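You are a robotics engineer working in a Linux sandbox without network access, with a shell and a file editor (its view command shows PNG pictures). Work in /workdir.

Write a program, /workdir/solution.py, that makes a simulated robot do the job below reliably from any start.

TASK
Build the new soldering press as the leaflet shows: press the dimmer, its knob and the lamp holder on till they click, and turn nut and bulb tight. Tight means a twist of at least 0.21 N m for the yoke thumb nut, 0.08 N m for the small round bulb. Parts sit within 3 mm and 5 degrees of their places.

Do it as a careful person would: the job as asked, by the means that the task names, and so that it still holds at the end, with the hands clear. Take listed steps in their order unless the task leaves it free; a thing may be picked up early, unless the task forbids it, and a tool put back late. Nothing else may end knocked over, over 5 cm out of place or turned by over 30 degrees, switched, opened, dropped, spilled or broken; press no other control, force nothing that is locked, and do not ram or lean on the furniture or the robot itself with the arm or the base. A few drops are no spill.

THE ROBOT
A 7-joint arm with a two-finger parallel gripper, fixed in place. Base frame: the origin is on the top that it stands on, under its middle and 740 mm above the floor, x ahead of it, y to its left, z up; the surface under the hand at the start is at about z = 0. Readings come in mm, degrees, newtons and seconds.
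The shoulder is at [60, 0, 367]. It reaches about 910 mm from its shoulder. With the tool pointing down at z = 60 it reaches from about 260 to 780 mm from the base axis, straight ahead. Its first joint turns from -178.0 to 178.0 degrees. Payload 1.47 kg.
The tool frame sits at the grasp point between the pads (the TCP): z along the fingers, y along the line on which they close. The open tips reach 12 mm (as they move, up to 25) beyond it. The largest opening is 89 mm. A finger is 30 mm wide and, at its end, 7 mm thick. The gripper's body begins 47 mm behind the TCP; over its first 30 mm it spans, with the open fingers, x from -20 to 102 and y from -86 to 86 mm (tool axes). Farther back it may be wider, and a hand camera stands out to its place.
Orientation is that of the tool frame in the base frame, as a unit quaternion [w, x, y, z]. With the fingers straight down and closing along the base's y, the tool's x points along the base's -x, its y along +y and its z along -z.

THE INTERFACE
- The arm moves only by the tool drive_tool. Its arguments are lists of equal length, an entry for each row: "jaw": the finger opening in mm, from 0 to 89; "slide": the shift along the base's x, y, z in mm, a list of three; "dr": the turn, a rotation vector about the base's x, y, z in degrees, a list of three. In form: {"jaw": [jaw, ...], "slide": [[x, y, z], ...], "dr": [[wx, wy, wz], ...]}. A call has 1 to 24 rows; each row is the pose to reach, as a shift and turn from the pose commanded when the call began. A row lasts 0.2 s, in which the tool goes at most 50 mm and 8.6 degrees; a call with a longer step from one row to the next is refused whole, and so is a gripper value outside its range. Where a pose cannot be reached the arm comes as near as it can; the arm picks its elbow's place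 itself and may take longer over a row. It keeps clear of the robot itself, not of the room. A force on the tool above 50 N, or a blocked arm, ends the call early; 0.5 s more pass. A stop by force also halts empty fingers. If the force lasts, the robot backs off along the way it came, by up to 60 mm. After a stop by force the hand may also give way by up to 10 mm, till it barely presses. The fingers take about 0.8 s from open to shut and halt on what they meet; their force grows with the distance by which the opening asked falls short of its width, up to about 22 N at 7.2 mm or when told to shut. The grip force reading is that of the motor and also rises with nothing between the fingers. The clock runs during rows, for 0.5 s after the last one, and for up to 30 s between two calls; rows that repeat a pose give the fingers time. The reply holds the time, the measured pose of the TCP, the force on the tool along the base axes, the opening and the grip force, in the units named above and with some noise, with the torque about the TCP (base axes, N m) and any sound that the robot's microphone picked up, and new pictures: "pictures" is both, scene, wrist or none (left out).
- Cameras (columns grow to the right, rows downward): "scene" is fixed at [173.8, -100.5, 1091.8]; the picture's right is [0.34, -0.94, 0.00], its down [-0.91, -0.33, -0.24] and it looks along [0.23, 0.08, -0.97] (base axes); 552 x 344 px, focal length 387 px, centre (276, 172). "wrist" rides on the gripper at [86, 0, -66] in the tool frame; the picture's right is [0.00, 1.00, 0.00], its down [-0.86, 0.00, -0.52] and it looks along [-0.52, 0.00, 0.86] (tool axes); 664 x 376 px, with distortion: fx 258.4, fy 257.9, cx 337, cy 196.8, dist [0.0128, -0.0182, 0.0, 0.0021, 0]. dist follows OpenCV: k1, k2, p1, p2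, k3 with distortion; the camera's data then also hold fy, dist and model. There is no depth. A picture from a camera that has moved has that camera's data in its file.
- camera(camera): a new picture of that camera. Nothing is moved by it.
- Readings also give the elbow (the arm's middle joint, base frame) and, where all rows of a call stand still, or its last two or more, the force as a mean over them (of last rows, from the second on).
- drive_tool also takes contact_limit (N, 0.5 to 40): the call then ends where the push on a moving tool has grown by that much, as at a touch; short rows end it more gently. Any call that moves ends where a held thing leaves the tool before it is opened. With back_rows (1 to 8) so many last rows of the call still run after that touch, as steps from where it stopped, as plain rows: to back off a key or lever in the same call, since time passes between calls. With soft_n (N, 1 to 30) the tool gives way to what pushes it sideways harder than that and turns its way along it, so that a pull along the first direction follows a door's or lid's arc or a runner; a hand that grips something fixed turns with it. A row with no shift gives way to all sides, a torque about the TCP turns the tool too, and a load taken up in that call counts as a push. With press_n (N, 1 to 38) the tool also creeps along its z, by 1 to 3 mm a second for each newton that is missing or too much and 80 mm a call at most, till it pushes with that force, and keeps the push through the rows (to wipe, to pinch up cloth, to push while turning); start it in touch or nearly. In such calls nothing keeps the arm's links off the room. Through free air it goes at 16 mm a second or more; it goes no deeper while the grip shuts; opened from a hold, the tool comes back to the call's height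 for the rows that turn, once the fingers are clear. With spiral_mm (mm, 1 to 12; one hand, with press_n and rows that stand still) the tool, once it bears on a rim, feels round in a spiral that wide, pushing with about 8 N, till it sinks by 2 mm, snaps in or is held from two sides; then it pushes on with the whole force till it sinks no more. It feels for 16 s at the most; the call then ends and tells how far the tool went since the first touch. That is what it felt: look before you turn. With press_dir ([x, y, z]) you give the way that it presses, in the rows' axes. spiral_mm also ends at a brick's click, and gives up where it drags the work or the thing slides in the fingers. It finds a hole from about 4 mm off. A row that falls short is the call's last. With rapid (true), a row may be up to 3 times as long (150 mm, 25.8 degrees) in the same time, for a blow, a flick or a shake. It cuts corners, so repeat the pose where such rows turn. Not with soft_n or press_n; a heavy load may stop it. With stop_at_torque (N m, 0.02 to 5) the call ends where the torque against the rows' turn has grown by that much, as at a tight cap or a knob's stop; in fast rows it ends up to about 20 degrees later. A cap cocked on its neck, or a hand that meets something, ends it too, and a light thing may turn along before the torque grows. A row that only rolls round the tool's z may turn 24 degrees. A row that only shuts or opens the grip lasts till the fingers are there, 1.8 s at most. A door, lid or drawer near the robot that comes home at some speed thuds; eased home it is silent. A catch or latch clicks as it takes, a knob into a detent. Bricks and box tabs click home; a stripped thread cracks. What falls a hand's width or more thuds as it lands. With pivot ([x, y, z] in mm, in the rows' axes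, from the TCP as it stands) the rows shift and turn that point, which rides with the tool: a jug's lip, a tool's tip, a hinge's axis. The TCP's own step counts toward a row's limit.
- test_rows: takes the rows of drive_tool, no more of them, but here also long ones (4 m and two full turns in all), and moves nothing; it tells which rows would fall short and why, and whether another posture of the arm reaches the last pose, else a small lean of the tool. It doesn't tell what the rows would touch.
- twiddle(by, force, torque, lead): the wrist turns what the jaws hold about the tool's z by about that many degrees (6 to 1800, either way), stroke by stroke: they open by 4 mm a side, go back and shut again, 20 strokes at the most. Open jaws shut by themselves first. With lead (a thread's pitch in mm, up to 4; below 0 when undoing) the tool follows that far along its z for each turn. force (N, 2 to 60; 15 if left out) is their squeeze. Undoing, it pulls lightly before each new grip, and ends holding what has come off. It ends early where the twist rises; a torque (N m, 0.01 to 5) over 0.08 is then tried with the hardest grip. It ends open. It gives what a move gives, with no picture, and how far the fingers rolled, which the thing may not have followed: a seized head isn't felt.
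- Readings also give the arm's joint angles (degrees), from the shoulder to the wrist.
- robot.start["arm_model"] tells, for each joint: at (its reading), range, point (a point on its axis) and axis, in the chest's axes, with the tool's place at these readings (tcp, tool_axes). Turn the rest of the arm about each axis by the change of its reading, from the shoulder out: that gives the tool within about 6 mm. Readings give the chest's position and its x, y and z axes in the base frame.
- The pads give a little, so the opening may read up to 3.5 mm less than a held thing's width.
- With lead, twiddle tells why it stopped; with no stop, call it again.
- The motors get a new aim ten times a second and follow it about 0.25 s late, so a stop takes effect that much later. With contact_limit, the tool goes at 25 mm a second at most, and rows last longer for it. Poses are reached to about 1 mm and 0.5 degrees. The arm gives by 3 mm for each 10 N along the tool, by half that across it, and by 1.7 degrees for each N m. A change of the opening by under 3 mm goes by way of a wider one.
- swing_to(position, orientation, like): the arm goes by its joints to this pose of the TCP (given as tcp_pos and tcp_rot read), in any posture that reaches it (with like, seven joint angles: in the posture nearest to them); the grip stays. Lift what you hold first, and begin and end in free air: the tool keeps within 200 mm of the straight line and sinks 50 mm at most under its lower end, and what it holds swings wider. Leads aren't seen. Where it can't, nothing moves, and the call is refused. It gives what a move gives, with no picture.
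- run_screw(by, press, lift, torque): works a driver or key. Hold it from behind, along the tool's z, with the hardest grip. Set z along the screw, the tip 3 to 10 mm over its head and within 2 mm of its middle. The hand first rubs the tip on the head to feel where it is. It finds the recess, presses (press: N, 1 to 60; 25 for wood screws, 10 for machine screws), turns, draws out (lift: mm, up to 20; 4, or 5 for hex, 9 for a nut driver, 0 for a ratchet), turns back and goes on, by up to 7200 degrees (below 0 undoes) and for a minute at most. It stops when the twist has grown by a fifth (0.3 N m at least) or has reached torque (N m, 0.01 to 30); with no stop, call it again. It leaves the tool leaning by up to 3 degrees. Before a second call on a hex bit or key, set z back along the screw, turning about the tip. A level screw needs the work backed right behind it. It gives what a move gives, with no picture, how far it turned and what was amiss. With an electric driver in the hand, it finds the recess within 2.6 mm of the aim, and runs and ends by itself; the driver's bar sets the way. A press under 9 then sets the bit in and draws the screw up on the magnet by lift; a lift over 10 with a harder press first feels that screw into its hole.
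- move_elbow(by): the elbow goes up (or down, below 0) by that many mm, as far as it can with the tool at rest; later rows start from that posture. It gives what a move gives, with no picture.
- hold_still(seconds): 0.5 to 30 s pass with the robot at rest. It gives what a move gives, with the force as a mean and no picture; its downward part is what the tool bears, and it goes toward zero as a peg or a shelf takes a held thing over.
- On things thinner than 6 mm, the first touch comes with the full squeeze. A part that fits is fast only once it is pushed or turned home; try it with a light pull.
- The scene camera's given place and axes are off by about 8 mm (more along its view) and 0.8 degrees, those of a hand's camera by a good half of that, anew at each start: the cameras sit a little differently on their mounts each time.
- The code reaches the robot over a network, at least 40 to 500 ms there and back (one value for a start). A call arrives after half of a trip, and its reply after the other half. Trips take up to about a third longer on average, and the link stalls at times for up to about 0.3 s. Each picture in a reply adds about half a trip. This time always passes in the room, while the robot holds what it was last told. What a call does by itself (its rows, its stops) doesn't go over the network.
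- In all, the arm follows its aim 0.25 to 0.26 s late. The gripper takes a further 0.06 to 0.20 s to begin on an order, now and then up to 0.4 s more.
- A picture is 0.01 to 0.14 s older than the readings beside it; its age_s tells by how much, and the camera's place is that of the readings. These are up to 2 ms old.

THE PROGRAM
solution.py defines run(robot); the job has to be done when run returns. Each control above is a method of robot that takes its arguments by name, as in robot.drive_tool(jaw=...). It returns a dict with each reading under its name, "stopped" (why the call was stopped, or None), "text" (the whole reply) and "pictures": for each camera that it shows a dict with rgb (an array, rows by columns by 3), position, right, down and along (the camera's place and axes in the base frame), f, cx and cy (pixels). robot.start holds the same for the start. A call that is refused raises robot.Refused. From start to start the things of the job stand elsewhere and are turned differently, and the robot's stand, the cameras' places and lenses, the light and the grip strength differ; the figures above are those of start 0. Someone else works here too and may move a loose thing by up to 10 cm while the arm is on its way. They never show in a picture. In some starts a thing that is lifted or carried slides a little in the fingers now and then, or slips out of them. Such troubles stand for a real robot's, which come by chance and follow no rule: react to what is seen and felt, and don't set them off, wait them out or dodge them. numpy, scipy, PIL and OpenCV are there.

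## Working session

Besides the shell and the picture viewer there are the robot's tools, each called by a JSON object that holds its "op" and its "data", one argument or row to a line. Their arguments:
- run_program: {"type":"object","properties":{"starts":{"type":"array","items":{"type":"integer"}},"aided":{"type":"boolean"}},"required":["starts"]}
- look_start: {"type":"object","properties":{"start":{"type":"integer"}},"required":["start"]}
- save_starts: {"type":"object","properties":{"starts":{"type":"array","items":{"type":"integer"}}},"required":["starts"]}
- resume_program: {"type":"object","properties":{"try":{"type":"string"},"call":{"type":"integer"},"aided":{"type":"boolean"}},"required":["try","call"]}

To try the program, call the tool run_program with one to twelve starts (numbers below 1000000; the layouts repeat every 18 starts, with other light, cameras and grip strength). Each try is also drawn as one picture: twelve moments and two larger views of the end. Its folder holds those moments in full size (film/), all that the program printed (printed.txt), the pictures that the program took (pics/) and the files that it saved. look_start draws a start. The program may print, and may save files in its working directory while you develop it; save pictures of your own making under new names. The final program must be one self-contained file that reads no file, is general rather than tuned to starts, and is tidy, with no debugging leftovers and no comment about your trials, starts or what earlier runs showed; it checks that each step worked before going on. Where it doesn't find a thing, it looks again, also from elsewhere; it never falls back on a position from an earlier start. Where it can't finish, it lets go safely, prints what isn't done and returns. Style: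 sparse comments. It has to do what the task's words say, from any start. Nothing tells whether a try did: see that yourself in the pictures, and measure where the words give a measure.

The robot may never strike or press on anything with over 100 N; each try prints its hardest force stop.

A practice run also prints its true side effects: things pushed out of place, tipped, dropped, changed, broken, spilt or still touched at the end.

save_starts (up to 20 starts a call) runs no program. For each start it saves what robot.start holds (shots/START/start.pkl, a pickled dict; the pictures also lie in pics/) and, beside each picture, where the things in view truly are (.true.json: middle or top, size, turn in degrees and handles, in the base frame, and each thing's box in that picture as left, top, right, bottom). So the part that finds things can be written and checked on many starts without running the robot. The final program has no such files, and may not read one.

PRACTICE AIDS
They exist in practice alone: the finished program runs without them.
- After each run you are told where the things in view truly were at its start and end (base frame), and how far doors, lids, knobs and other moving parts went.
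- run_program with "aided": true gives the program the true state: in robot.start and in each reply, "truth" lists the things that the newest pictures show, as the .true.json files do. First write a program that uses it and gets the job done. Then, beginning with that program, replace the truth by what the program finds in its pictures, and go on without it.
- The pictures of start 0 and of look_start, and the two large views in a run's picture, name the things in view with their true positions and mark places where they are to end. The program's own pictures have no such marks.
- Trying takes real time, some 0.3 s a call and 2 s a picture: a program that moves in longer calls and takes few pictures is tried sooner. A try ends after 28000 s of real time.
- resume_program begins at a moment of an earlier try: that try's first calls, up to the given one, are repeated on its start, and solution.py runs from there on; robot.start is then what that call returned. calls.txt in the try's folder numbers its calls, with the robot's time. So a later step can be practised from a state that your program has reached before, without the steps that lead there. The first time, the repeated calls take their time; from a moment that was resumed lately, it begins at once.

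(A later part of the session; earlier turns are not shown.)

```bash
cd /workdir; cat src/30_parts.py; cat src/69_screw.py; cat src/47_search.py
```

```text
# ---------------------------------------------------------------- the kit

YELLOW, STEEL, ALLOY, BRASS = (210, 170, 90), (100, 98, 95), (190, 188, 180), (165, 132, 50)
BRICK, RED, ORANGE, BROWN = (159, 84, 59), (188, 58, 50), (225, 143, 40), (85, 58, 48)
CREAM, WHITE, GREEN, PINE = (225, 214, 193), (226, 219, 206), (85, 154, 97), (215, 165, 107)
BLUED = (50, 54, 68)
PLATE = 20.4


class Thing:
    """Something on the bench. Its place is kept in the frame of what carries it."""

    def __init__(self, name, shape):
        self.name, self.shape = name, shape
        self.parent = self.local = None

    @property
    def pose(self):
        return self.local if self.parent is None else self.parent.pose @ self.local

    @pose.setter
    def pose(self, T):
        self.put(T, self.parent)

    def put(self, T, parent=None):
        self.parent, self.local = parent, T if parent is None else inv(parent.pose) @ T

    @property
    def middle(self):
        return apply(self.pose, self.shape.middle)

    @property
    def blocks(self):
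        return [] if self.local is None else moved(self.pose, self.shape.blocks)


class Part(Thing):
    """turns: how many ways round it looks the same, 0 if it is round. lies: the tilts it can come to rest in.

    grips: closing axis, width, middle and half size of the faces that the pads may touch.
    least: the score from which it counts as seen; thin and pale parts score more by chance.
    """

    def __init__(self, name, shape, turns, lies, grips, least=0.45):
        super().__init__(name, shape)
        self.turns, self.grips, self.least = turns, grips, least
        self.spins = np.array([turn(Z, a) for a in range(0, 360, 360 // (turns or 24))])
        self.rests = [self.resting(axis, angle) for axis, angle in [(X, 0)] + lies]
        core = max(shape.blocks, key=lambda b: b[1].prod())[0][:3, 3]
        flips = [(X, 180)] + [(Y, 180), (Z, 180), (X, 90), (X, -90)] * bool(turns)
        self.flips = [about(core, turn(axis, angle)) for axis, angle in flips]
        self.slender = int(shape.size[2] > 100)
        self.lost_at, self.ghost = None, []

    def resting(self, axis, angle):
        T = turn(axis, angle)
        heights = list(apply(T, self.shape.creases[:, :3])[:, 2]) + [T[2, 2] * z - r for r, z, _ in self.shape.domes]
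        return shift(*-apply(T, self.shape.middle)[:2], -min(heights)) @ T

    def levelled(self, T):
        """The pose without the slight tilt of a fit; a round part that lies has its x level."""
        z = T[:3, 2]
        if z[2] > 0.995 and not self.slender:
            return about(apply(T, self.shape.middle), swing_onto(z, Z)) @ T
        if not self.turns and abs(z[2]) < 0.995:
            x = unit(np.cross(Z, z))
            return frame(x, np.cross(z, x), z, T[:3, 3])
        return T

    def yaws(self, rest, step):
        upright = abs(rest[2, 2]) > 0.999
        return [0] if upright and not self.turns else np.arange(0, 360 / (self.turns if upright else 1), step)


def base_shape():
    s = Shape(3).box((-110, 110), (-75, 75), (0, PLATE), foot=False).paint(YELLOW)
    for x in (-42, 42):
        s.lathe([(16.7, PLATE), (16.7, 23.5), (10.6, 23.5), (10.6, 56)], x, 12).bore(5.7, (20, 56), x, 12, [1])
    for x, y, a, b, top in ((0, -36, 20.5, 15.5, 27.5), (-80, -34, 15.5, 27.5, 26.3)):
        corners = np.array([(-1, -1), (1, -1), (1, 1), (-1, 1)])
        s.prism(corners * (a + 3, b + 3) + (x, y), (PLATE, top)).prism(corners[::-1] * (a, b) + (x, y), (PLATE, top))
        for k in (-1, 1):
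            s.blocks += [block(sorted((x + k * a, x + k * (a + 3))), (y - b - 3, y + b + 3), (20, top)),
                         block((x - a, x + a), sorted((y + k * b, y + k * (b + 3))), (20, top))]
    s.lathe([(18.6, PLATE), (18.6, 31.6)], 82.2, -35.8).bore(8.4, (20, 31.6), 82.2, -35.8, [1])
    return s.box((-24.7, 24.7), (43.3, 70.7), (PLATE, 200)).lathe([(3.8, 200), (3.8, 230)], 0, 57)


def stand_shape():
    return Shape(3).box((-52, 52), (-130, 130), (0, 30)).lathe([(12, 30), (12, 130)], 0, 100)


def rack_shape():
    return Shape(3).box((-27, 27), (-100, 100), (0, 28)).ring(12.3, 28, 0, -70).ring(8.3, 28).ring(13.3, 28, 0, 70)


def leaflet_shape():
    s, normal = Shape(6), unit((0, -268, 145))
    corners = np.array([(-210.5, 0, 0), (210.5, 0, 0), (210.5, 145, 268), (-210.5, 145, 268)])
    for a, b in zip(corners, np.roll(corners, -1, 0)):
        s.edge(a, b, normal, normal)
    s.blocks = (moved(turn(X, 61.6), [block((-210, 210), (2, 305), (-8, -0.5))])
                + moved(shift(0, 192, 0) @ turn(X, 105), [block((-210, 210), (0, 230), (0, 40))])
                + [block((-210, 210), (8, 192), (0, 3))])
    return s


def kit():
    anvil = Shape(2).box((-19.6, 19.6), (-14.6, 14.6), (0, 30)).paint(STEEL)
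    grooved = [(-20, 0), (20, 0), (20, 12), (6.5, 12), (6.5, 9.7), (-6.5, 9.7), (-6.5, 12), (-20, 12)]
    nest = Shape(2).add(Shape(2).prism(grooved, (-13, 13)), turn(X, 90))
    nest.blocks += [block(x, (-13, 13), (0, z)) for x, z in (((-20, -6.5), 12), ((6.5, 20), 12), ((-20, 20), 9.7))]
    carriage = Shape(3).tee(58, 14, 22, -70, 34).bore(12.3, (0, 34), 0, -48).paint(PINE)
    yoke = Shape(3).tee(56, 13, 16, 60, 12).bore(4.6, (0, 12), 0, 45).paint(ALLOY)
    for k in (-1, 1):
        anvil.lathe([(2.5, 30), (2.5, 36), (1.3, 38)], 14 * k)
        nest.bore(2.8, (0, 12), 14 * k).paint(BRICK)
        carriage.bore(6.3, (0, 34), 42 * k)
        yoke.bore(4.5, (0, 12), 42 * k)
    dimmer = Shape(2).box((-15, 15), (-27, 27), (0, 20)).paint(CREAM)
    dimmer.box((-10.7, 10.7), (14.5, 24.6), (20, 27.7)).paint(GREEN).lathe([(3, 20), (3, 32)], 0, -11)
    knob = Shape(2).lathe([(11, 0), (11, 16.6), (9.4, 18)]).bore(3.2, (0, 12), ends=[0]).paint(RED)
    holder = Shape(2).lathe([(7, 0), (7, 10.4)]).paint(BRASS)
    holder.lathe([(17.5, 10.4), (17.5, 42)]).bore(13.4, (20, 42), ends=[1]).paint(BROWN)
    bulb = Shape(2).lathe([(10, 0), (12.5, 6), (12.5, 19), (14.6, 21), (16.2, 26), (17.4, 32), (19.5, 38)], rims=[1])
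    bulb.dome(22.3, 51.3, 38).paint(WHITE)
    rod = Shape(3).lathe([(6, 0), (6, 180), (4, 180), (4, 193), (2, 197)])
    spacer = Shape(2).lathe([(10.4, 0), (10.4, 26)]).bore(6.5, (0, 26)).paint(WHITE)
    spring = Shape(2, 0.75).lathe([(8.6, 1.2), (8.6, 39.2)]).paint(BLUED)
    nut = Shape(2).lathe([(8, 0), (8, 5), (14.8, 5), (14.8, 16)]).bore(4.4, (0, 16)).paint(BRASS)
    guard = Shape(2).lathe([(11.7, 0), (11.7, 21), (20, 21), (20, 32)]).bore(8.5, (0, 32)).paint(ORANGE)
    iron = Shape(3).lathe([(8, 0), (8, 94), (13, 94), (13, 155), (10.5, 194), (6.5, 194), (6.5, 204)])

    def barrel(width, low, high):
        return [(X, width, (0, 0, (low + high) / 2), (0, 0, (high - low) / 2))]

    def brick(x, y, z):
        return [(X, x, (0, 0, z / 2), (0, y / 2, z / 2)), (Y, y, (0, 0, z / 2), (x / 2, 0, z / 2))]

    def tee(stem, bar, middle, reach, z):
        return [(X, stem, (0, middle, z / 2), (0, reach, z / 2))] + [
            (Y, bar, (x, 0, z / 2), (16, 0, z / 2)) for x in (-40, 40)]

    side, over = (X, 90), (X, 180)
    parts = [Part('anvil', anvil, 2, [side, (Y, 90), (X, 152)], brick(40, 30, 30)),
             Part('nest', nest, 2, [side, (Y, 90), over], brick(40, 26, 12)),
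             Part('dimmer', dimmer, 1, [(Y, 90), (Y, -90), side, (X, -90), (Y, 146), (Y, -146)], brick(30, 54, 20),
                  0.6),
             Part('knob', knob, 0, [side, over], barrel(22, 0, 16.6)),
             Part('holder', holder, 0, [side, over, (X, 45)], barrel(36, 11, 42)),
             Part('bulb', bulb, 0, [(X, 78)], barrel(44.6, 51.3, 51.3)),
             Part('carriage', carriage, 1, [(X, -90)], tee(44, 28, -42, 27, 34), 0.6),
             Part('yoke', yoke, 1, [side], tee(32, 26, 37, 23, 12), 0.6),
             Part('nut', nut, 0, [side, over], barrel(29.8, 5, 16)),
             Part('guard', guard, 0, [(X, 69), side, over], barrel(40, 21, 32)),
             Part('iron', iron, 0, [side], barrel(26, 100, 160), 0.6)]
    for k in ('left', 'right'):
        parts += [Part(k + ' rod', rod, 0, [side, (X, 83), (X, 76), (X, 67)], barrel(12, 90, 180), 0.58),
                  Part(k + ' spacer', spacer, 0, [side], barrel(20.8, 0, 26), 0.55),
                  Part(k + ' spring', spring, 0, [side], barrel(19, 0, 40), 0.6)]
    return {part.name: part for part in parts}


STAND_PLACES = {'left rod': (-28, 25, 4), 'right rod': (28, 25, 4), 'left spring': (-28, -40, 30),
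                'right spring': (28, -40, 30), 'left spacer': (-28, -100, 30), 'right spacer': (28, -100, 30),
                'iron': (0, 100, 36)}
RACK_PLACES = {'guard': (0, -70, 8), 'holder': (0, 0, 17.6), 'bulb': (0, 70, 8)}


Thread = namedtuple('Thread', 'pitch torque')


class Step:
    """The part's seat on what carries it; the heights over it of the rims on the way, and those for letting go.

    play: how far off its hole the part may be and still go in.
    """

    def __init__(self, part, parent, seat, rims, release=(0, 2.5), play=0.7, click=False, slides=False, thread=None,
                 covers=None):
        self.part, self.parent, self.seat, self.rims, self.play = part, parent, shift(seat), rims, play
        self.release, self.click, self.slides, self.thread = np.array(release), click, slides, thread
        self.covers = covers or parent


STEPS = {step.part: step for step in [
    Step('anvil', 'base', (0, -36, PLATE), [7]),
    Step('nest', 'anvil', (0, 0, 30), [8]),
    Step('dimmer', 'base', (-80, -34, PLATE), [6], click=True),
    Step('knob', 'dimmer', (0, -11, 20), [12], (5, 7.5), click=True),
    Step('holder', 'base', (82.2, -35.8, 21.2), [10.4], click=True),
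    Step('bulb', 'holder', (0, 0, 21), [21], (12, 17), 1.8, thread=Thread(3.6, 0.1)),
    Step('left rod', 'base', (-42, 12, PLATE), [35.6]),
    Step('right rod', 'base', (42, 12, PLATE), [35.6]),
    Step('left spacer', 'left rod', (0, 0, 35.6), [161.4, 144.4], slides=True),
    Step('right spacer', 'right rod', (0, 0, 35.6), [161.4, 144.4], slides=True),
    Step('left spring', 'left rod', (0, 0, 61.6), [135.4, 118.4], slides=True),
    Step('right spring', 'right rod', (0, 0, 61.6), [135.4, 118.4], slides=True),
    Step('carriage', 'base', (0, 12, 122), [95.4, 78.4]),
    Step('yoke', 'base', (0, 12, 200), [30, 17.4], covers='carriage'),
    Step('nut', 'base', (0, 57, 212), [18], (6, 9), thread=Thread(1.25, 0.28), covers='yoke'),
    Step('guard', 'carriage', (0, -48, 13), [21]),
    Step('iron', 'guard', (0, 0, -62), [94])]}
# ---------------------------------------------------------------- screwing

WRIST = np.eye(7)[6]
JAW_STEP, NIP = 1.3, 10


class Spindle:
    """The tool's poses along a thread, by the angle of the wrist. The wrist is free from first to last."""

    def __init__(self, pose, joints, free, pitch):
        self.pose, self.joints, self.pitch = pose, joints, pitch
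        self.first, self.last = max(np.split(free, np.flatnonzero(np.diff(free) > 5) + 1), key=len)[[0, -1]]
        self.middle = (self.first + self.last) / 2
        self.bias = np.zeros(3)

    def at(self, angle, rise=0.0):
        rise -= (angle - self.middle) * self.pitch / 360
        return shift(rise * Z) @ self.pose @ turn(Z, angle), self.joints + angle * WRIST


class Turner(Fitter):
    def spindle(self, step):
        """Finds the thread's axis. Pictures at opposite rolls cancel the errors of the camera's mount."""
        part = self.parts[step.part]
        _, self.width, centre, half = part.grips[0]
        T = frame(Y, X, -Z, apply(self.seat(step), (centre[2] - (half[2] or 8) + tip_reach(self.width)) * Z))
        T = T @ turn(Z, -first_guess(T[None])[0, 6])
        angles = np.arange(-165, 166, 5)
        poses = np.array([T @ turn(Z, a) for a in angles])
        room = np.min([clearance(placed(shift(up * Z) @ poses, open_and_shut(self.width)), self.obstacles(part))
                       for up in (0, BACK / 2, BACK)], 0)
        free = angles[room > 2.5]
        pairs = [(a, a + 180) for a in free if a + 180 in free]
        if not pairs:
            raise Trouble(f'there is no room to turn the {step.part}')
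        spindle, spots = Spindle(T, solve(T)[0][0], free, step.thread.pitch), []
        self.set_jaw(self.width + SLACK)
        for angle in sorted(pairs[len(pairs) // 2], key=lambda a: abs(a - self.joints[6])):
            self.go(*spindle.at(angle, BACK))
            if not self.refit(self.base, [self.snap()]):
                raise Trouble('the base has moved')
            spots.append(apply(self.base.pose, STEPS.get(step.parent, step).seat[:3, 3]))
        spindle.pose[:2, 3] = np.mean(spots, 0)[:2]
        note('spindle', spindle.first, spindle.last, spots[0] - spots[1])
        return spindle

    @contextmanager
    def straddling(self, spindle, angle):
        """The open fingers are round the threaded part at the start, and clear of it afterwards."""
        self.go(*spindle.at(angle, BACK))
        try:
            if not self.touch(spindle.at(angle)[0], 4):
                raise Trouble('the fingers met something at the thread')
            yield
        finally:
            self.let_go()

    def roll(self, spindle, angle):
        """Turns by the wrist joint alone, which wobbles least."""
        T, joints = spindle.at(angle)
        self.swing(shift(spindle.bias) @ T, joints)

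    def land(self, spindle, angle):
        """Rolls the open hand to this angle, again if it comes to rest off the axis."""
        self.set_jaw(self.width + SLACK)
        for k in range(10):
            self.roll(spindle, angle + k % 2 * 2)
            miss = (spindle.pose - self.tool)[:3, 3] * (1, 1, 0)
            if np.all(np.abs(miss @ self.tool[:3, :2]) < (0.6, 0.25)):
                break
            spindle.bias = np.clip(spindle.bias + 0.5 * miss, -1.2, 1.2)
        note('landed', k + 1, miss @ self.tool[:3, :3], spindle.bias)

    def feel(self, spindle):
        """The pinched part pulls the hand onto its axis along the closing line."""
        y = self.tool[:3, 1]
        pull = y @ (self.tool - spindle.pose)[:3, 3] + y @ self.force / 8
        spindle.pose[:3, 3] += 0.5 * y * np.clip(pull, -1, 1)
        note('  felt', 'j7 %.0f pull %.2f' % (self.joints[6], pull), 'F', self.force @ self.tool[:3, :3], 'grip', self.reading['grasp_force'], 'M %.2f' % self.reading['ft_torque'][2])

    def pinch(self, force):
        for steps in np.arange(np.ceil(force / 3), 6):
            self.rows([self.aim] * 3, self.width - JAW_STEP * steps)
            if self.reading['grasp_force'] > force:
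                return
        raise Trouble('there is nothing between the fingers')

    def stroke(self, spindle, force):
        """Pinches and turns step by step, till the wrist's run ends or a pop is heard; yields each step's twist."""
        pops = self.pops
        self.land(spindle, spindle.first)
        self.pinch(force)
        for angle in np.arange(spindle.first + NIP, spindle.last + 1, NIP):
            if self.pops == pops:
                self.feel(spindle)
                self.roll(spindle, angle)
            if self.pops > pops:
                return
            yield self.reading['ft_torque'][2]

    def screw_bulb(self, step):
        """A slight push on the bulb unclips the holder, so it is run down with a light grip.

        The firmer grip for the last steps still slips before the twist does harm.
        """
        height = (inv(self.seat(step)) @ self.parts['bulb'].pose)[2, 3]
        left, strokes = min(height, 7) * 360 / step.thread.pitch, 0
        while strokes < 25:
            self.secure()
            spindle, pops = self.spindle(step), self.pops
            with self.straddling(spindle, spindle.first):
                while self.pops == pops and strokes < 25:
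                    strokes, twists, running = strokes + 1, [0, 0], left > 0
                    for twist in self.stroke(spindle, 1.2 if running else 6):
                        left -= NIP
                        twists.append(twist)
                        if min(twists[-3:]) > step.thread.torque:
                            return
                        if running and left <= 0:
                            break
        raise Trouble('the bulb does not come tight')

    def screw_nut(self, step):
        pitch, torque = step.thread
        spindle = self.spindle(step)
        with self.straddling(spindle, spindle.middle):
            for _ in range(6):
                stop = self.call('twiddle', by=1800, force=15, torque=torque, lead=pitch)['stopped']
                self.resume()
                if stop:
                    break
        if 'rose to the torque' not in (stop or ''):
            raise Trouble(f'the nut does not come tight: {stop}')
# ---------------------------------------------------------------- searching the bench

def thinned(rows, count):
    return rows[np.linspace(0, len(rows) - 1, min(len(rows), count)).astype(int)]


class Chart:
    """The edges and colours that several views show, laid flat at any height over a stretch of the bench.

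    With a chart of the past, only what is new counts.
    """
    MARGIN = 70

    def __init__(self, views, T, half, cell=2.0, screens=(), rise=4.0, past=None):
        self.views, self.T, self.step, self.past = views, T, np.array([cell, cell, rise]), past
        xs, ys = (np.arange(-h, h + 0.1, cell) for h in half)
        self.grid = np.stack(np.broadcast_arrays(xs, ys[:, None], 0.0), -1)
        self.images = [np.dstack([cv2.GaussianBlur(view.tone, (0, 0), 0.4 * cell * view.focus[0] / view.eye[2]),
                                  view.open_sight(screens)]) for view in views]
        self.layers, self.maps = {}, {}

    def lay(self, level):
        points = apply(self.T, self.grid + level * self.step * Z).astype(np.float32)
        sums, total = np.zeros(points.shape[:2] + (5,), np.float32), np.full(points.shape[:2], 1e-4, np.float32)
        for view, image in zip(self.views, self.images):
            flat = cv2.remap(image, view.project(points).astype(np.float32), None, cv2.INTER_LINEAR)
            sight = view.eye.astype(np.float32) - points
            weight = cv2.erode(flat[..., 3], None) * (sight[..., 2] ** 2 / (sight * sight).sum(2)) ** 2
            gx, gy = (cv2.Sobel(flat[..., :3], -1, i, 1 - i, scale=1 / 8) for i in (1, 0))
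            a, b = (gx * gx - gy * gy).sum(2), 2 * (gx * gy).sum(2)
            size = np.hypot(a, b) + 40
            rgb = np.maximum((flat[..., :3] / 16) ** 2 - 6, 0) * view.lens.gain
            sums += np.dstack([a / size, b / size, rgb]) * weight[..., None]
            total = total + weight
        return sums[..., :2] / (total[..., None] + 0.15), sums[..., 2:] / total[..., None]

    def map(self, level, key):
        """Edges by twice their bearing (key 0 and 1), or the likeness to a colour."""
        if level not in self.layers:
            self.layers[level] = self.lay(level)
        if (level, key) not in self.maps:
            edges, rgb = self.layers[level]
            now = np.pad(edges[..., key] if key in (0, 1) else likeness(rgb, key), self.MARGIN)
            self.maps[level, key] = now - self.past.map(level, key) if self.past else now
        return self.maps[level, key]

    def search(self, shape, rest, yaws, count=4, apart=12.0):
        """The poses in which the shape, seen from above, fits best."""
        h, w = self.grid.shape[:2]
        best, which = np.full((h, w), -1, np.float32), np.zeros((h, w))
        eye = apply(inv(rest), 1e5 * Z)
        points, across, shown = shape.contour(eye)
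        shown[shown] = ~hidden(points[shown], eye, moved(np.eye(4), shape.blocks, -0.25))
        edges = thinned(np.hstack([points, across])[shown], 120)
        spots = shape.spots[shape.spots[:, 3:6] @ rest[2, :3] > 0.5]
        spots = thinned(spots[~hidden(spots[:, :3] + spots[:, 3:6], eye, shape.blocks)], 24)
        for yaw in yaws:
            T = turn(Z, yaw) @ rest
            normals = edges[:, 3:] @ T[:3, :3].T
            twice = 2 * np.arctan2(normals[:, 1], normals[:, 0])
            keys = [0] * len(edges) + [1] * len(edges) + [tuple(colour) for colour in spots[:, 6:]]
            shares = np.concatenate([np.cos(twice) / len(edges), np.sin(twice) / len(edges),
                                     np.full(len(spots), 0.5 / max(len(spots), 1))])
            cells = np.round(apply(T, np.vstack([edges[:, :3], edges[:, :3], spots[:, :3]])) / self.step).astype(int)
            score = np.zeros((h, w), np.float32)
            for (i, j, level), key, share in zip(cells + (self.MARGIN, self.MARGIN, 0), keys, shares):
                cv2.scaleAdd(self.map(level, key)[j:j + h, i:i + w], share, score, score)
            which[score > best] = yaw
            np.maximum(best, score, best)
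        found = []
        for _ in range(count):
            j, i = np.unravel_index(best.argmax(), best.shape)
            found.append((best[j, i], self.T @ shift(self.grid[j, i]) @ turn(Z, which[j, i]) @ rest))
            cv2.circle(best, (int(i), int(j)), int(apart / self.step[0]), -1, -1)
        return found
```

```bash
cd /workdir; ls runs | tail -60 | tr '\n' ' '; echo; for d in runs/0{32,33,34,35,36,37,38,40}_*; do [ -f $d/log.pkl ] && echo -n "$d "; done; echo; cat dev/wrap.py; cat dev/upto.py; cat dev/sub.py; cat dev/sum.sh
```

```text
030_start28 030_start31 031_start23 031_start41 031_start5 031_start59 032_start19 032_start22 032_start24 032_start26 032_start27 032_start77 033_start29 033_start30 033_start32 033_start33 033_start34 033_start35 034_start47 034_start48 034_start50 034_start51 034_start52 034_start53 035_start25 035_start29 035_start51 036_start25 036_start29 036_start51 037_start25 037_start33 037_start51 038_start101 038_start105 038_start106 038_start107 038_start108 038_start109 038_start110 038_start111 038_start112 038_start113 038_start114 038_start115 039_start116 039_start117 039_start118 039_start119 039_start120 039_start121 039_start122 039_start123 039_start124 039_start125 039_start126 039_start127 040_start116 040_start120 040_start123 
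runs/032_start19 runs/032_start22 runs/032_start24 runs/032_start26 runs/032_start27 runs/032_start77 runs/033_start29 runs/033_start30 runs/033_start32 runs/033_start33 runs/033_start34 runs/033_start35 runs/034_start47 runs/034_start48 runs/034_start50 runs/034_start51 runs/034_start52 runs/034_start53 runs/035_start25 runs/035_start29 runs/035_start51 runs/036_start25 runs/036_start29 runs/036_start51 runs/037_start25 runs/037_start33 runs/037_start51 runs/038_start101 runs/038_start105 runs/038_start106 runs/038_start107 runs/038_start108 runs/038_start109 runs/038_start110 runs/038_start111 runs/038_start112 runs/038_start113 runs/038_start114 runs/038_start115 runs/040_start116 runs/040_start120 runs/040_start123 


# ---- dev logging
import pickle as _pickle, time as _time, traceback as _tb, os as _os
np.set_printoptions(precision=1, suppress=True, linewidth=250)
_L = None
_marks = []
RESUME = None
def note(*a):
    def f(x):
        if isinstance(x, (float, np.floating)): return '%.1f' % x
        if isinstance(x, tuple): return '(' + ' '.join(f(y) for y in x) + ')'
        if isinstance(x, np.ndarray): return '[' + ' '.join('%.1f' % y for y in x.ravel()) + ']'
        return str(x)
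    print('%d/%.0fs' % (len(_L.log) - 1, _L.t), *[f(x) for x in a])
def keep(kind, **kw):
    _marks.append(dict(kind=kind, call=len(_L.log) - 1, **kw))
def _state(b):
    return dict(pairs=list(b.lens.pairs[:40]), drift=b.lens.drift, mount=b.lens.mount, gain=b.lens.gain, zones=b.zones, aim=b.aim, jaw=b.jaw, done=set(b.done), width=b.width, snaps=b.snaps, pops=b.pops, lost={n: p.lost_at for n, p in b.parts.items()},
                held=b.held and b.held.name, grasp=b.grasp,
                things={n: (t.parent and t.parent.name, t.local) for n, t in b.things.items()})
class _Guard(BaseException): pass
STEP_LIMIT, RUN_LIMIT = 700, 3600
_t0 = [None, None]
def checkpoint(b, name):
    if _t0[1] != name: _t0[:] = _L.t, name
    note('=====', name); keep('state', name=name, state=_state(b)); _dump()
def _dump():
    _pickle.dump(_marks, open('marks.pkl', 'wb'))
def restore(b):
    global _B
    _B = b
    if RESUME is None: return False
    s = _pickle.loads(RESUME)
    b.lens.mount, b.lens.gain, b.zones, b.aim, b.jaw, b.done, b.width, b.grasp = (s[k] for k in ('mount', 'gain', 'zones', 'aim', 'jaw', 'done', 'width', 'grasp'))
    b.lens.pairs, b.lens.drift = s['pairs'], s['drift']
    b.held = b.things.get(s['held']); b.done = set(b.done); b.snaps, b.pops = s['snaps'], s['pops']
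    for n, p in s.get('lost', {}).items(): b.parts[n].lost_at = p
    for n, (p, T) in s['things'].items(): b.things[n].parent, b.things[n].local = b.things.get(p), T
    return True
class _Logger:
    def __init__(s, robot):
        s._r = robot; s.Refused = robot.Refused; s.start = robot.start; s.log = [('start', {}, s._slim(robot.start))]; s.t = s.t0 = robot.start.get('t', 0)
    def _slim(s, r):
        r = dict(r)
        if r.get('pictures'):
            r['pictures'] = {k: dict(p, rgb=cv2.imencode('.png', p['rgb'])[1]) for k, p in r['pictures'].items()}
        return r
    def __getattr__(s, name):
        def f(**kw):
            if _t0[0] is not None and (s.t - _t0[0] > STEP_LIMIT or s.t - s.t0 > RUN_LIMIT): raise _Guard('TIME GUARD')
            try: r = getattr(s._r, name)(**kw)
            except s.Refused as e:
                s.log.append((name, kw, str(e))); raise
            s.t = r.get('t', s.t)
            s.log.append((name, kw, s._slim(r)))
            if r.get('heard'): note('HEARD', r['heard'], 'in', name)
            if r.get('stopped') and 'changed by as much' not in r['stopped']: note('STOP', r['stopped'][:90])
            if name == 'camera': keep('picture', state=_state(_B))
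            return r
        return f
_run = run
def run(robot):
    global _L
    L = _L = _Logger(robot); t = _time.time(); c = _time.process_time()
    import sys, io
    out, sys.stdout = sys.stdout, open('notes.txt', 'w', buffering=1)
    try: _run(L)
    except (Exception, _Guard): print(_tb.format_exc())
    finally:
        sys.stdout.close(); sys.stdout = out
        _dump(); _pickle.dump(L.log, open('log.pkl', 'wb')); print('wall %.0f cpu %.0f calls %d' % (_time.time() - t, _time.process_time() - c, len(L.log)))
        print(open('notes.txt').read()[-100:])
_assemble = Builder.assemble
_count = {}
def _limited(self, step):
    _count[step.part] = _count.get(step.part, 0) + 1
    if step.part == 'left rod' or _count[step.part] > 2: raise _Guard('UPTO')
    return _assemble(self, step)
Builder.assemble = _limited
def sub(path, *pairs):
    path='/workdir/'+path; s=open(path).read()
    for a,b in pairs:
        assert s.count(a)==1,(path,a,s.count(a))
        s=s.replace(a,b)
    open(path,'w').write(s)
def cut(path,a,b,new):
    path='/workdir/'+path; s=open(path).read(); i=s.index(a); j=s.index(b,i) if b else len(s)
    open(path,'w').write(s[:i]+new+s[j:])
#!/bin/bash
# sum.sh RUN : troubles, pops, thuds, step times
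for d in runs/$(printf %03d $1)_start*; do echo "--- $d"; python3 - $d/notes.txt <<'P'
import sys,re
L=open(sys.argv[1]).read().splitlines(); out=[]; cur=None; pecks=0; t0=0; pops=0; ev=[]
def flush(t):
    if cur: out.append('%s %ds%s%s'%(cur,t-t0,' p%d'%pecks if pecks>4 else '',' POP%d'%pops if pops else ''))
t=0
for l in L:
    m=re.match(r'(\d+)/(\d+)s (.*)',l)
    if not m: ev.append('   [%d] '%t+l[:150]); continue
    t=int(m[2]); s=m[3]
    if s.startswith('====='): flush(t); cur=s[6:]; t0=t; pecks=pops=0
    elif s.startswith('  at'): pecks+=1
    elif s.startswith('HEARD'):
        pops+=s.count('pop')
        if re.search('thud|crack|click',s): ev.append('   '+cur+' '+l[:120])
    elif s.startswith('STOP') and 'twist at' not in s: ev.append('   '+str(cur)+' '+l[:120])
    elif s.startswith(('ends','drag')): ev.append('   '+l[:120])
flush(t); print(', '.join(out)); print('\n'.join(ev))
P
done
```

```bash
cd /workdir; cat src/50_arm.py; cat src/60_grasp.py
```

```text
# ---------------------------------------------------------------- moving

class Trouble(Exception):
    pass


class Dropped(Trouble):
    pass


class Cramped(Trouble):
    pass


class Declined(Trouble):
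    pass


def tool_pose(reading):
    w, x, y, z = reading['tcp_rot']
    T = shift(reading['tcp_pos'])
    T[:3, :3] = Rotation.from_quat([x, y, z, w]).as_matrix()
    return T


def room_for(T, q, blocks, hand):
    return np.minimum(clearance(placed(T, hand), blocks), clearance(arm_balls(q), blocks))


def spaced(path, step, angle=8.0):
    """Rows along a dense path, none longer than the given step."""
    rows, last = [], path[0]
    for T, after in zip(path[1:], path[2:] + [None]):
        if after is None or np.any(np.array(gap(last, after)) > (step, angle)):
            rows += line(last, T, step, angle)
            last = T
    return rows


class Arm:
    def __init__(self, robot):
        self.robot = robot
        self.reading = robot.start
        self.jaw = 89.0
        self.snaps = self.pops = 0  # snap joints heard to take and to come off
        self.resume()

    @property
    def tool(self):
        return tool_pose(self.reading)

    @property
    def joints(self):
        return np.array(self.reading['joint angles'])

    @property
    def opening(self):
        return self.reading['opening']

    @property
    def force(self):
        return np.array(self.reading.get('mean force') or self.reading['ft_force'])

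    def resume(self):
        """Takes the measured pose for the commanded one; later readings refine that."""
        self.aim, self.readings = shift(-self.give()) @ self.tool, 1

    def give(self):
        """How far the present force pushes the tool from its commanded place."""
        force, z = self.force, self.tool[:3, 2]
        return 0.15 * (force + z * (force @ z)) * (np.linalg.norm(force) > 3)

    def call(self, name, **arguments):
        try:
            reply = getattr(self.robot, name)(**arguments)
        except self.robot.Refused as refusal:
            raise Declined(f'{name} was refused: {refusal}')
        heard = reply.get('heard') or ''
        self.snaps += heard.count('snap')
        self.pops += heard.count('pop')
        if 'tcp_pos' in reply:
            self.reading = reply
        return reply

    def rows(self, poses, jaw=None, **options):
        """Runs through the poses; tells whether the last one was reached without a stop."""
        self.jaw = self.jaw if jaw is None else float(np.clip(jaw, 0, 89))
        poses = list(poses)
        while poses:
            some, poses = poses[:24], poses[24:]
            self.call('drive_tool', jaw=[self.jaw] * len(some),
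                      slide=[(T[:3, 3] - self.aim[:3, 3]).tolist() for T in some],
                      dr=[rotvec(T @ inv(self.aim)).tolist() for T in some], **options)
            stop = self.reading['stopped']
            if stop and 'line' in stop:
                path = sum((line(a, b, 0.1, 0.2) for a, b in zip([self.aim] + some, some)), [self.aim])
                self.aim = min(path, key=lambda T: sum(gap(T, self.tool)))
            elif stop and 'measured' in stop:
                self.aim = self.tool
            elif stop or 'press_n' in options or 'soft_n' in options:
                self.resume()
            else:
                self.aim = some[-1]
            if stop:
                return False
        if not options and np.linalg.norm(self.force) < 2.5 and gap(self.aim, self.tool)[0] < 8:
            self.readings = min(self.readings + 1, 4)
            self.aim = blend(self.aim, self.tool, 1 / self.readings)
        return True

    def straight(self, goal, step=30.0, **options):
        return self.rows(line(self.aim, goal, step, 8), **options)

    def raise_by(self, height, **options):
        return self.straight(shift(height * Z) @ self.aim, **options)

    def touch(self, goal, limit, step=5.0):
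        """Goes straight to the goal unless something is met; tells whether it got there."""
        return self.rows(line(self.aim, goal, step, 2), contact_limit=limit)

    def settle(self, goal, tolerance, point=(0, 0, 0)):
        """Nudges the tool till this point of it is over its goal. The arm lands differently at each height."""
        for rise in (0, 0.5, -0.5, 1, 0.25, 1.4, -0.25, 0.75, -0.8, 1.2, 0):
            miss = apply(goal, point) - apply(self.tool, point)
            if np.hypot(*miss[:2]) < tolerance and abs(miss[2]) < 1.8:
                break
            if not self.rows([shift(miss * (0.5, 0.5, 1) + rise * Z) @ self.aim], contact_limit=5):
                break

    def set_jaw(self, jaw):
        self.rows([self.aim], jaw)

    def swing(self, T, q):
        x, y, z, w = Rotation.from_matrix(T[:3, :3]).as_quat()
        self.call('swing_to', position=T[:3, 3].tolist(), orientation=[w, x, y, z], like=q.tolist())
        self.resume()
        return not self.reading['stopped']

    def route(self, goal, q_goal, blocks, hand):
        """Up, across by the joints and down again, as low as is clear of the blocks."""
        start, q_start = self.aim, self.joints
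        spare = room_for([start, goal], [q_start, q_goal], blocks, hand) - 2.5
        lowest = min(start[2, 3], goal[2, 3])

        def legs(T, q, height):
            rise = max(0, height - T[2, 3])
            inward = unit((SHOULDER - T[:3, 3]) * [1, 1, 0])
            ways = [(-T[:3, 2], 0), (2 * Z + inward, 0), (2 * Z - inward, 0), (Z, 20), (Z + inward, 0), (Z, 40)]
            for way, lean in [(Z, 0)] + ways * int(rise > 0):
                leaning = about(T[:3, 3], turn(np.cross(Z, inward), lean)) @ T
                leg = [T] + line(T, shift(unit(way) * rise / max(unit(way)[2], 0.5)) @ leaning, 12)
                q_leg, room = solve(leg, q)
                if room.min() > min(room[0], 0) - 1.5:
                    yield leg, q_leg, room_for(leg, q_leg, blocks, hand)

        def wanted(path, ends, most):
            run = np.cumsum([0] + [np.dot(gap(a, b), (1, 2)) for a, b in zip(path, path[1:])])
            ways = np.array([run, run[-1] - run])
            return np.minimum(ends[:, None] + 0.08 * np.maximum(ways - 80, 0), most).min(0)

        for (least, most), rise in product(((11, 18), (3, 9)), (0, 40, 80, 120, 160, 200, 250, 300, 360, 430)):
            ends = np.minimum(spare, least)
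            ups = [leg for leg in legs(start, q_start, lowest + rise) if leg[2].min() > ends[0]]
            downs = [leg for leg in legs(goal, q_goal, lowest + rise) if leg[2].min() > ends[1]]
            for (up, q_up, room_up), (down, q_down, room_down) in product(ups[:2], downs[:2]):
                n = int(np.abs(q_down[-1] - q_up[-1]).max() / 1.5 + gap(up[-1], down[-1])[0] / 25) + 2
                q_mid = np.linspace(q_up[-1], q_down[-1], n)
                across = [up[-1]] + list(chain(q_mid[1:-1])[2]) + [down[-1]]
                room = np.concatenate([room_up, room_for(across, q_mid, blocks, hand), room_down[::-1]])
                if np.all(room >= wanted(up + across + down[::-1], ends, most)):
                    return up, across, q_mid, down[::-1]
        raise Trouble('no clear way')

    def travel(self, goal, q_goal, blocks, hand):
        for _ in range(3):
            up, across, q_mid, down = self.route(goal, q_goal, blocks, hand)
            if np.abs(q_mid[-1] - q_mid[0]).max() < 22:
                done = self.rows(spaced(up, 35) + spaced(across, 40) + spaced(down, 35))
            else:
                done = gap(up[0], up[-1])[0] < 1 or self.rows(spaced(up, 35))
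                halts = swings(across)
                for first, last in zip([0] + halts, halts):
                    try:
                        done = done and self.swing(across[last], q_mid[last])
                    except Declined:
                        done = self.rows(spaced([self.aim] + across[first + 1:last + 1], 40))
                done = done and self.rows(spaced([self.aim] + down, 35))
            if not done:
                raise Trouble(f'stopped on the way: {self.reading["stopped"]}')
            distance, angle = gap(self.tool, goal)
            if distance < 5 and angle < 2:
                return
            self.resume()
        raise Trouble('the arm falls short')


def swings(path):
    """Where to halt along a path by the joints, so that each piece is nearly straight and does not sag."""
    p = np.array(path)[:, :3, 3]
    bulge = np.linalg.norm(p - np.linspace(p[0], p[-1], len(p)), axis=1).max()
    if len(p) < 5 or (bulge < 60 and p[:, 2].min() > min(p[0, 2], p[-1, 2]) - 30):
        return [len(p) - 1]
    half = len(p) // 2
    return swings(path[:half + 1]) + [half + k for k in swings(path[half:])]
# ---------------------------------------------------------------- choosing grasps

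PAD, SLACK, BACK, HOVER = 34.0, 11.0, 45.0, 14.0


def open_and_shut(width):
    """The hand's spheres round a part of this width; all but the fingers' get a margin."""
    spheres = np.vstack([hand_balls(width + SLACK), hand_balls(width)])
    spheres[:, 3] += np.interp(spheres[:, 2], (-60, -10), (4, 0))
    return np.unique(spheres, axis=0)


class Grasps:
    """Tool poses in the part's frame, with the widths that they close on and how poorly they hold."""

    def __init__(self, poses, widths, costs):
        self.poses, self.widths, self.costs = np.array(poses), np.array(widths), np.array(costs)

    @classmethod
    def on(cls, part, tight):
        """Tight grasps also take the part by its ends, anywhere along it, or with the edges of the pads."""
        found, grips, asides = [], part.grips, (-12, -7, 0, 7, 12) if tight else [0]
        weight = np.average(part.shape.balls[:, :3], 0, part.shape.balls[:, 3] ** 3)
        if tight and part.slender:
            grips = grips + [(X, part.shape.flanks[0, 3] * 2, (0, 0, 48), (0, 0, 42))]
        elif tight and part.shape.size[2] < 45 and part.turns != 1:
            grips = grips + [(Z, part.shape.size[2], part.shape.middle, (5, 5, 0))]
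        for axis, width, centre, half in grips:
            up = Y if axis is Z else Z
            across, tip, half = np.cross(up, axis), tip_reach(width), np.array(half, float)
            face = centre + np.array(list(product(np.linspace(-1, 1, 11), repeat=2))) @ [across, up] * half
            along = np.eye(3)[half.argmax()] * half.max()
            anchors = centre + np.outer((-0.55, 0, 0.55) if half.max() > 21 else [0], along)
            hand = hand_balls(width + SLACK)
            hand = np.vstack([hand - (0, 0, back, 0) for back in (0, 15, 30)])
            for pitch, side in product(range(180, -180, -20 if tight else -10), (1, -1) if part.turns == 1 else [1]):
                z = np.sin(np.radians(pitch)) * across - np.cos(np.radians(pitch)) * up
                x = np.cross(side * axis, z)
                for anchor, bite, aside in product(anchors, (-6, -2, 1, 4, 8, 13, 19), asides):
                    G = frame(x, side * axis, z, anchor + x * aside - z * (tip - bite))
                    p = apply(inv(G), face)
                    p = p[(np.abs(p[:, 0]) < 15) & (p[:, 2] < tip) & (p[:, 2] > tip - PAD)]
                    if len(p) > 10 and tip - p[:, 2].min() > (3 if tight or width < 15 else 6):
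                        lever = np.linalg.norm(np.cross(apply(G, p.mean(0)) - weight, Z))
                        cost = (8 / (np.linalg.norm(p[:, ::2].std(0)) + 2) + max(0, 13 - tip + p[:, 2].min()) / 4
                                + abs(p[:, 0].mean()) / 8 + lever / 25)
                        if clearance(placed(G, hand), part.shape.blocks)[0] > 2.5:
                            found.append((G, width, cost))
        return cls(*zip(*found))


def strain(T, hand, blocks, rise):
    """What speaks against these tool poses, for a part that comes or goes straight up and a hand that
    comes or goes along its fingers."""
    cost = (np.degrees(np.arccos(np.clip(-T[:, 2, 2], -1, 1))) / 40) ** 2 + 4 * np.abs(T[:, 2, 1])
    live = np.flatnonzero((T[:, 2, 2] < 0.05) & (np.abs(T[:, 2, 1]) < 0.55))
    least = np.full(len(T), 60.0)
    stations = [(0, 0), (rise, 0), (0, BACK), (0, 15)] + [(up, 0) for up in np.arange(18, rise - 5, 18)]
    for up, back in stations:
        P = shift(up * Z) @ T[live] @ shift(-back * Z)
        least[live] = np.minimum(least[live], clearance(placed(P, hand), blocks))
        live = live[least[live] > 1.2]
    seed, spare = None, np.full(len(T), 99.0)
    for up, back in stations[:3]:
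        if len(live):
            q, room = solve(shift(up * Z) @ T[live] @ shift(-back * Z), seed, 12 if seed is None else 7)
            spare[live] = np.minimum(spare[live], room)
            fine = (room > 2) & (clearance(arm_balls(q), blocks) > 10)
            live, seed = live[fine], q[fine]
    total = np.full(len(T), np.inf)
    if len(live):
        cost[live] += 2 * (solve(shift((rise + 70) * Z) @ T[live], seed, 8)[1] < 0)
    total[live] = (cost + 2.5 * np.exp(-least / 4) + 1.5 * np.exp(-spare / 10))[live]
    return total


def rate(poses, grasps, blocks, rise, wanted=True):
    """The strain for each pose of the part with each grasp."""
    costs = np.full((len(poses), len(grasps.poses)), np.inf)
    for width in np.unique(grasps.widths):
        some = np.flatnonzero((grasps.widths == width) & wanted)
        T = (np.array(poses)[:, None] @ grasps.poses[some]).reshape(-1, 4, 4)
        costs[:, some] = strain(T, open_and_shut(width), blocks, rise).reshape(len(poses), -1)
    return costs


def ways_round(part, T):
    """The poses that look the same as this one; a round part that lies is taken from its sides only."""
    poses = T @ part.spins
    return poses if part.turns else poses[np.abs(poses[:, 2, 0]) < 0.55]


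Hold = namedtuple('Hold', 'pose grasp width')


class Planner(Watcher):
    """Chooses how to take a part, and whether to set it down on the way for another grasp."""

    def __init__(self, robot):
        super().__init__(robot)
        self.grasps = {}
        self.tried = []

    def grasps_on(self, part, tight=False):
        if (part.shape, tight) not in self.grasps:
            self.grasps[part.shape, tight] = Grasps.on(part, tight)
        return self.grasps[part.shape, tight]

    def lift(self, part):
        """How far the part has to go straight up to come free."""
        return max(20, self.sunk(part, part.pose) + 10)

    def rate_seat(self, step, grasps, wanted=True, margin=0.0):
        """For each grasp the least strain at the seat, and the part's pose when it is let go."""
        part, seat = self.parts[step.part], self.seat(step)
        blocks = moved(np.eye(4), self.obstacles(part), margin)
        best, where = np.full(len(grasps.poses), np.inf), np.zeros((len(grasps.poses), 4, 4))
        entry = seat @ shift(step.rims[0] * Z)
        eyes = ((shift(HOVER * Z) @ entry @ part.spins)[:, None] @ grasps.poses @ CAMERA)[..., :3, 3]
        blind = hidden(eyes.reshape(-1, 3), entry[:3, 3] + Z, moved(np.eye(4), self.base.blocks[-2:-1], 5))
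        blind = 1.5 * blind.reshape(eyes.shape[:2])
        for drop in (0, 15, 30, 50, 75, 110) if step.slides else [0]:
            poses = seat @ shift(drop * Z) @ part.spins
            costs = rate(poses, grasps, blocks, step.rims[0] - drop + HOVER, wanted & (best > drop / 8 + 1.5))
            costs += drop / 8 + blind
            better = costs.min(0) < best
            best[better], where[better] = costs.min(0)[better], poses[costs.argmin(0)[better]]
        return best, where

    def free_spot(self, part):
        grid = np.array([(x, y, 0) for x in range(-300, 301, 15) for y in range(-300, 216, 15)], float)
        spots, seam = apply(self.base.pose, grid), np.abs(grid[:, 1] + 110) < 30
        probes = np.column_stack([spots + 12 * Z, np.full(len(spots), max(60, part.shape.size.max() / 2))])[:, None]
        tall = probes + (0, 0, 90, 30)
        blocks = self.zones + self.screens(part)
        room = np.minimum(clearance(probes, blocks), 25) + 0.5 * np.minimum(clearance(tall, blocks), 25)
        far = np.abs(np.linalg.norm(spots - SHOULDER * (1, 1, 0), axis=1) - 400)
        return spots[(room - 0.15 * far - 10 * seam).argmax()]

    def plan_drag(self, part):
        """A pose with a corner of the shut fingertips just over the part, and a clear way toward the robot."""
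        body, blocks, hand = placed(part.pose, part.shape.balls)[0], self.obstacles(part), open_and_shut(0)
        x, y, _ = part.middle - SHOULDER
        bearing = np.degrees(np.arctan2(y, x))
        top = shift(*part.middle[:2], (body[:, 2] + body[:, 3]).max())
        T = np.array([top @ turn(Z, bearing + yaw) @ turn(Y, 180 - slant) @ turn(Z, roll)
                      for yaw, slant, roll in product(range(-75, 76, 3), range(34, 67, 4), range(5, 360, 10))])
        T = T[np.abs(T[:, 2, :3]).min(1) > 0.38]
        corners = np.column_stack([-np.sign(T[:, 2, :2]) * (15, 7), np.full(len(T), tip_reach(0))])
        T[:, :3, 3] -= np.einsum('nij,nj->ni', T[:, :3, :3], corners)
        T = T[clearance(placed(T, hand), blocks) > 0]

        def room(poses):
            q, spare = solve(poses)
            return np.minimum(room_for(poses, q, blocks, hand), 2 * spare)

        T = T[np.argsort(-room(T))[:80]] if len(T) else T
        above = shift(5 * Z) @ T
        for aside in sorted(range(-80, 81, 8), key=abs) if len(T) else []:
            way = -110 * compass(bearing + aside)
            moves = np.array([shift(share * way) for share in np.linspace(0, 1, 7)])
            if clearance(placed(shift(3 * Z) @ moves[1:], body), blocks).min() > 0:
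                stations = [move @ T for move in moves] + [move @ above @ shift(-BACK * Z) for move in moves[::6]]
                least = np.min([room(poses) for poses in stations], 0)
                if least.max() > 3:
                    return Hold(part.pose, inv(part.pose) @ above[least.argmax()], 0), way
        raise Trouble(f'the {part.name} is out of reach')

    def stages(self, part, grasps, wanted=True):
        """Ways to set the part down on free bench: the poses that look alike, and their strains."""
        spot, blocks, found = shift(self.free_spot(part)), self.obstacles(part), []
        for rest in part.rests[part.slender:3 if part.turns else 2]:
            for yaw in part.yaws(rest, 45):
                poses = ways_round(part, spot @ turn(Z, yaw) @ rest)
                found.append((poses, rate(poses, grasps, blocks, 20, wanted) + 3 + 3 * (rest[2, 2] < 0.99)))
        return found

    def staleness(self, T):
        """A cost for tool poses like those that were tried before, since a part is taken again after a failure."""
        weights = np.array([2, 2, 2, 1 / 12])
        return sum(2 * np.exp(-(((T - old) * weights) ** 2).sum((-2, -1))) for old in self.tried)

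    def plan_tight(self, part):
        grasps, poses = self.grasps_on(part, tight=True), ways_round(part, part.pose)
        costs = rate(poses, grasps, self.obstacles(part), self.lift(part)) + grasps.costs
        costs += self.staleness(poses[:, None] @ grasps.poses)
        k, g = np.unravel_index(costs.argmin(), costs.shape)
        note('drag tight', part.name, costs[k, g], grasps.poses[g][:3, 3], grasps.poses[g][:3, 2], grasps.widths[g])
        if np.isfinite(costs[k, g]):
            self.tried.append(poses[k] @ grasps.poses[g])
            return Hold(poses[k], grasps.poses[g], grasps.widths[g])

    def plan(self, step):
        """How to take the part, and where to set it down first if that grasp does not do for its seat."""
        part = self.parts[step.part]
        grasps, poses = self.grasps_on(part), ways_round(part, part.pose)
        slant = np.degrees(np.arccos(np.clip(-grasps.poses[:, 2, 2], -1, 1)))
        for most in (15, 65, 181):
            taking = rate(poses, grasps, self.obstacles(part), self.lift(part), slant < most) + grasps.costs
            taking += self.staleness(poses[:, None] @ grasps.poses)
            ahead = self.rate_seat(step, grasps, np.isfinite(taking.min(0)))[0]
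            if (taking + ahead).min() < 4 + most / 16:
                break
        stage = [None] * len(ahead)
        if (taking + ahead).min() > 11:
            ahead, stages = self.rate_seat(step, grasps)[0], self.stages(part, grasps)
            for _ in range(2):
                rest_costs = [(costs + grasps.costs + ahead).min() for _, costs in stages]
                for (places, costs), onward in zip(stages, rest_costs):
                    for g in np.flatnonzero(costs.min(0) + onward < ahead):
                        ahead[g], stage[g] = costs[:, g].min() + onward, places[costs[:, g].argmin()]
        k, g = np.unravel_index((taking + ahead).argmin(), taking.shape)
        if not np.isfinite(taking[k, g] + ahead[g]):
            raise Cramped(f'no grasp fits the {part.name}')
        note('plan', part.name, 'slant %.0f hold %.1f take %.1f ahead %.1f' % (slant[g], grasps.costs[g], taking[k, g] - grasps.costs[g], ahead[g]), 'stage' if stage[g] is not None else '', grasps.poses[g][:3, 3])
        self.tried.append(poses[k] @ grasps.poses[g])
        return Hold(poses[k], grasps.poses[g], grasps.widths[g]), stage[g]
```

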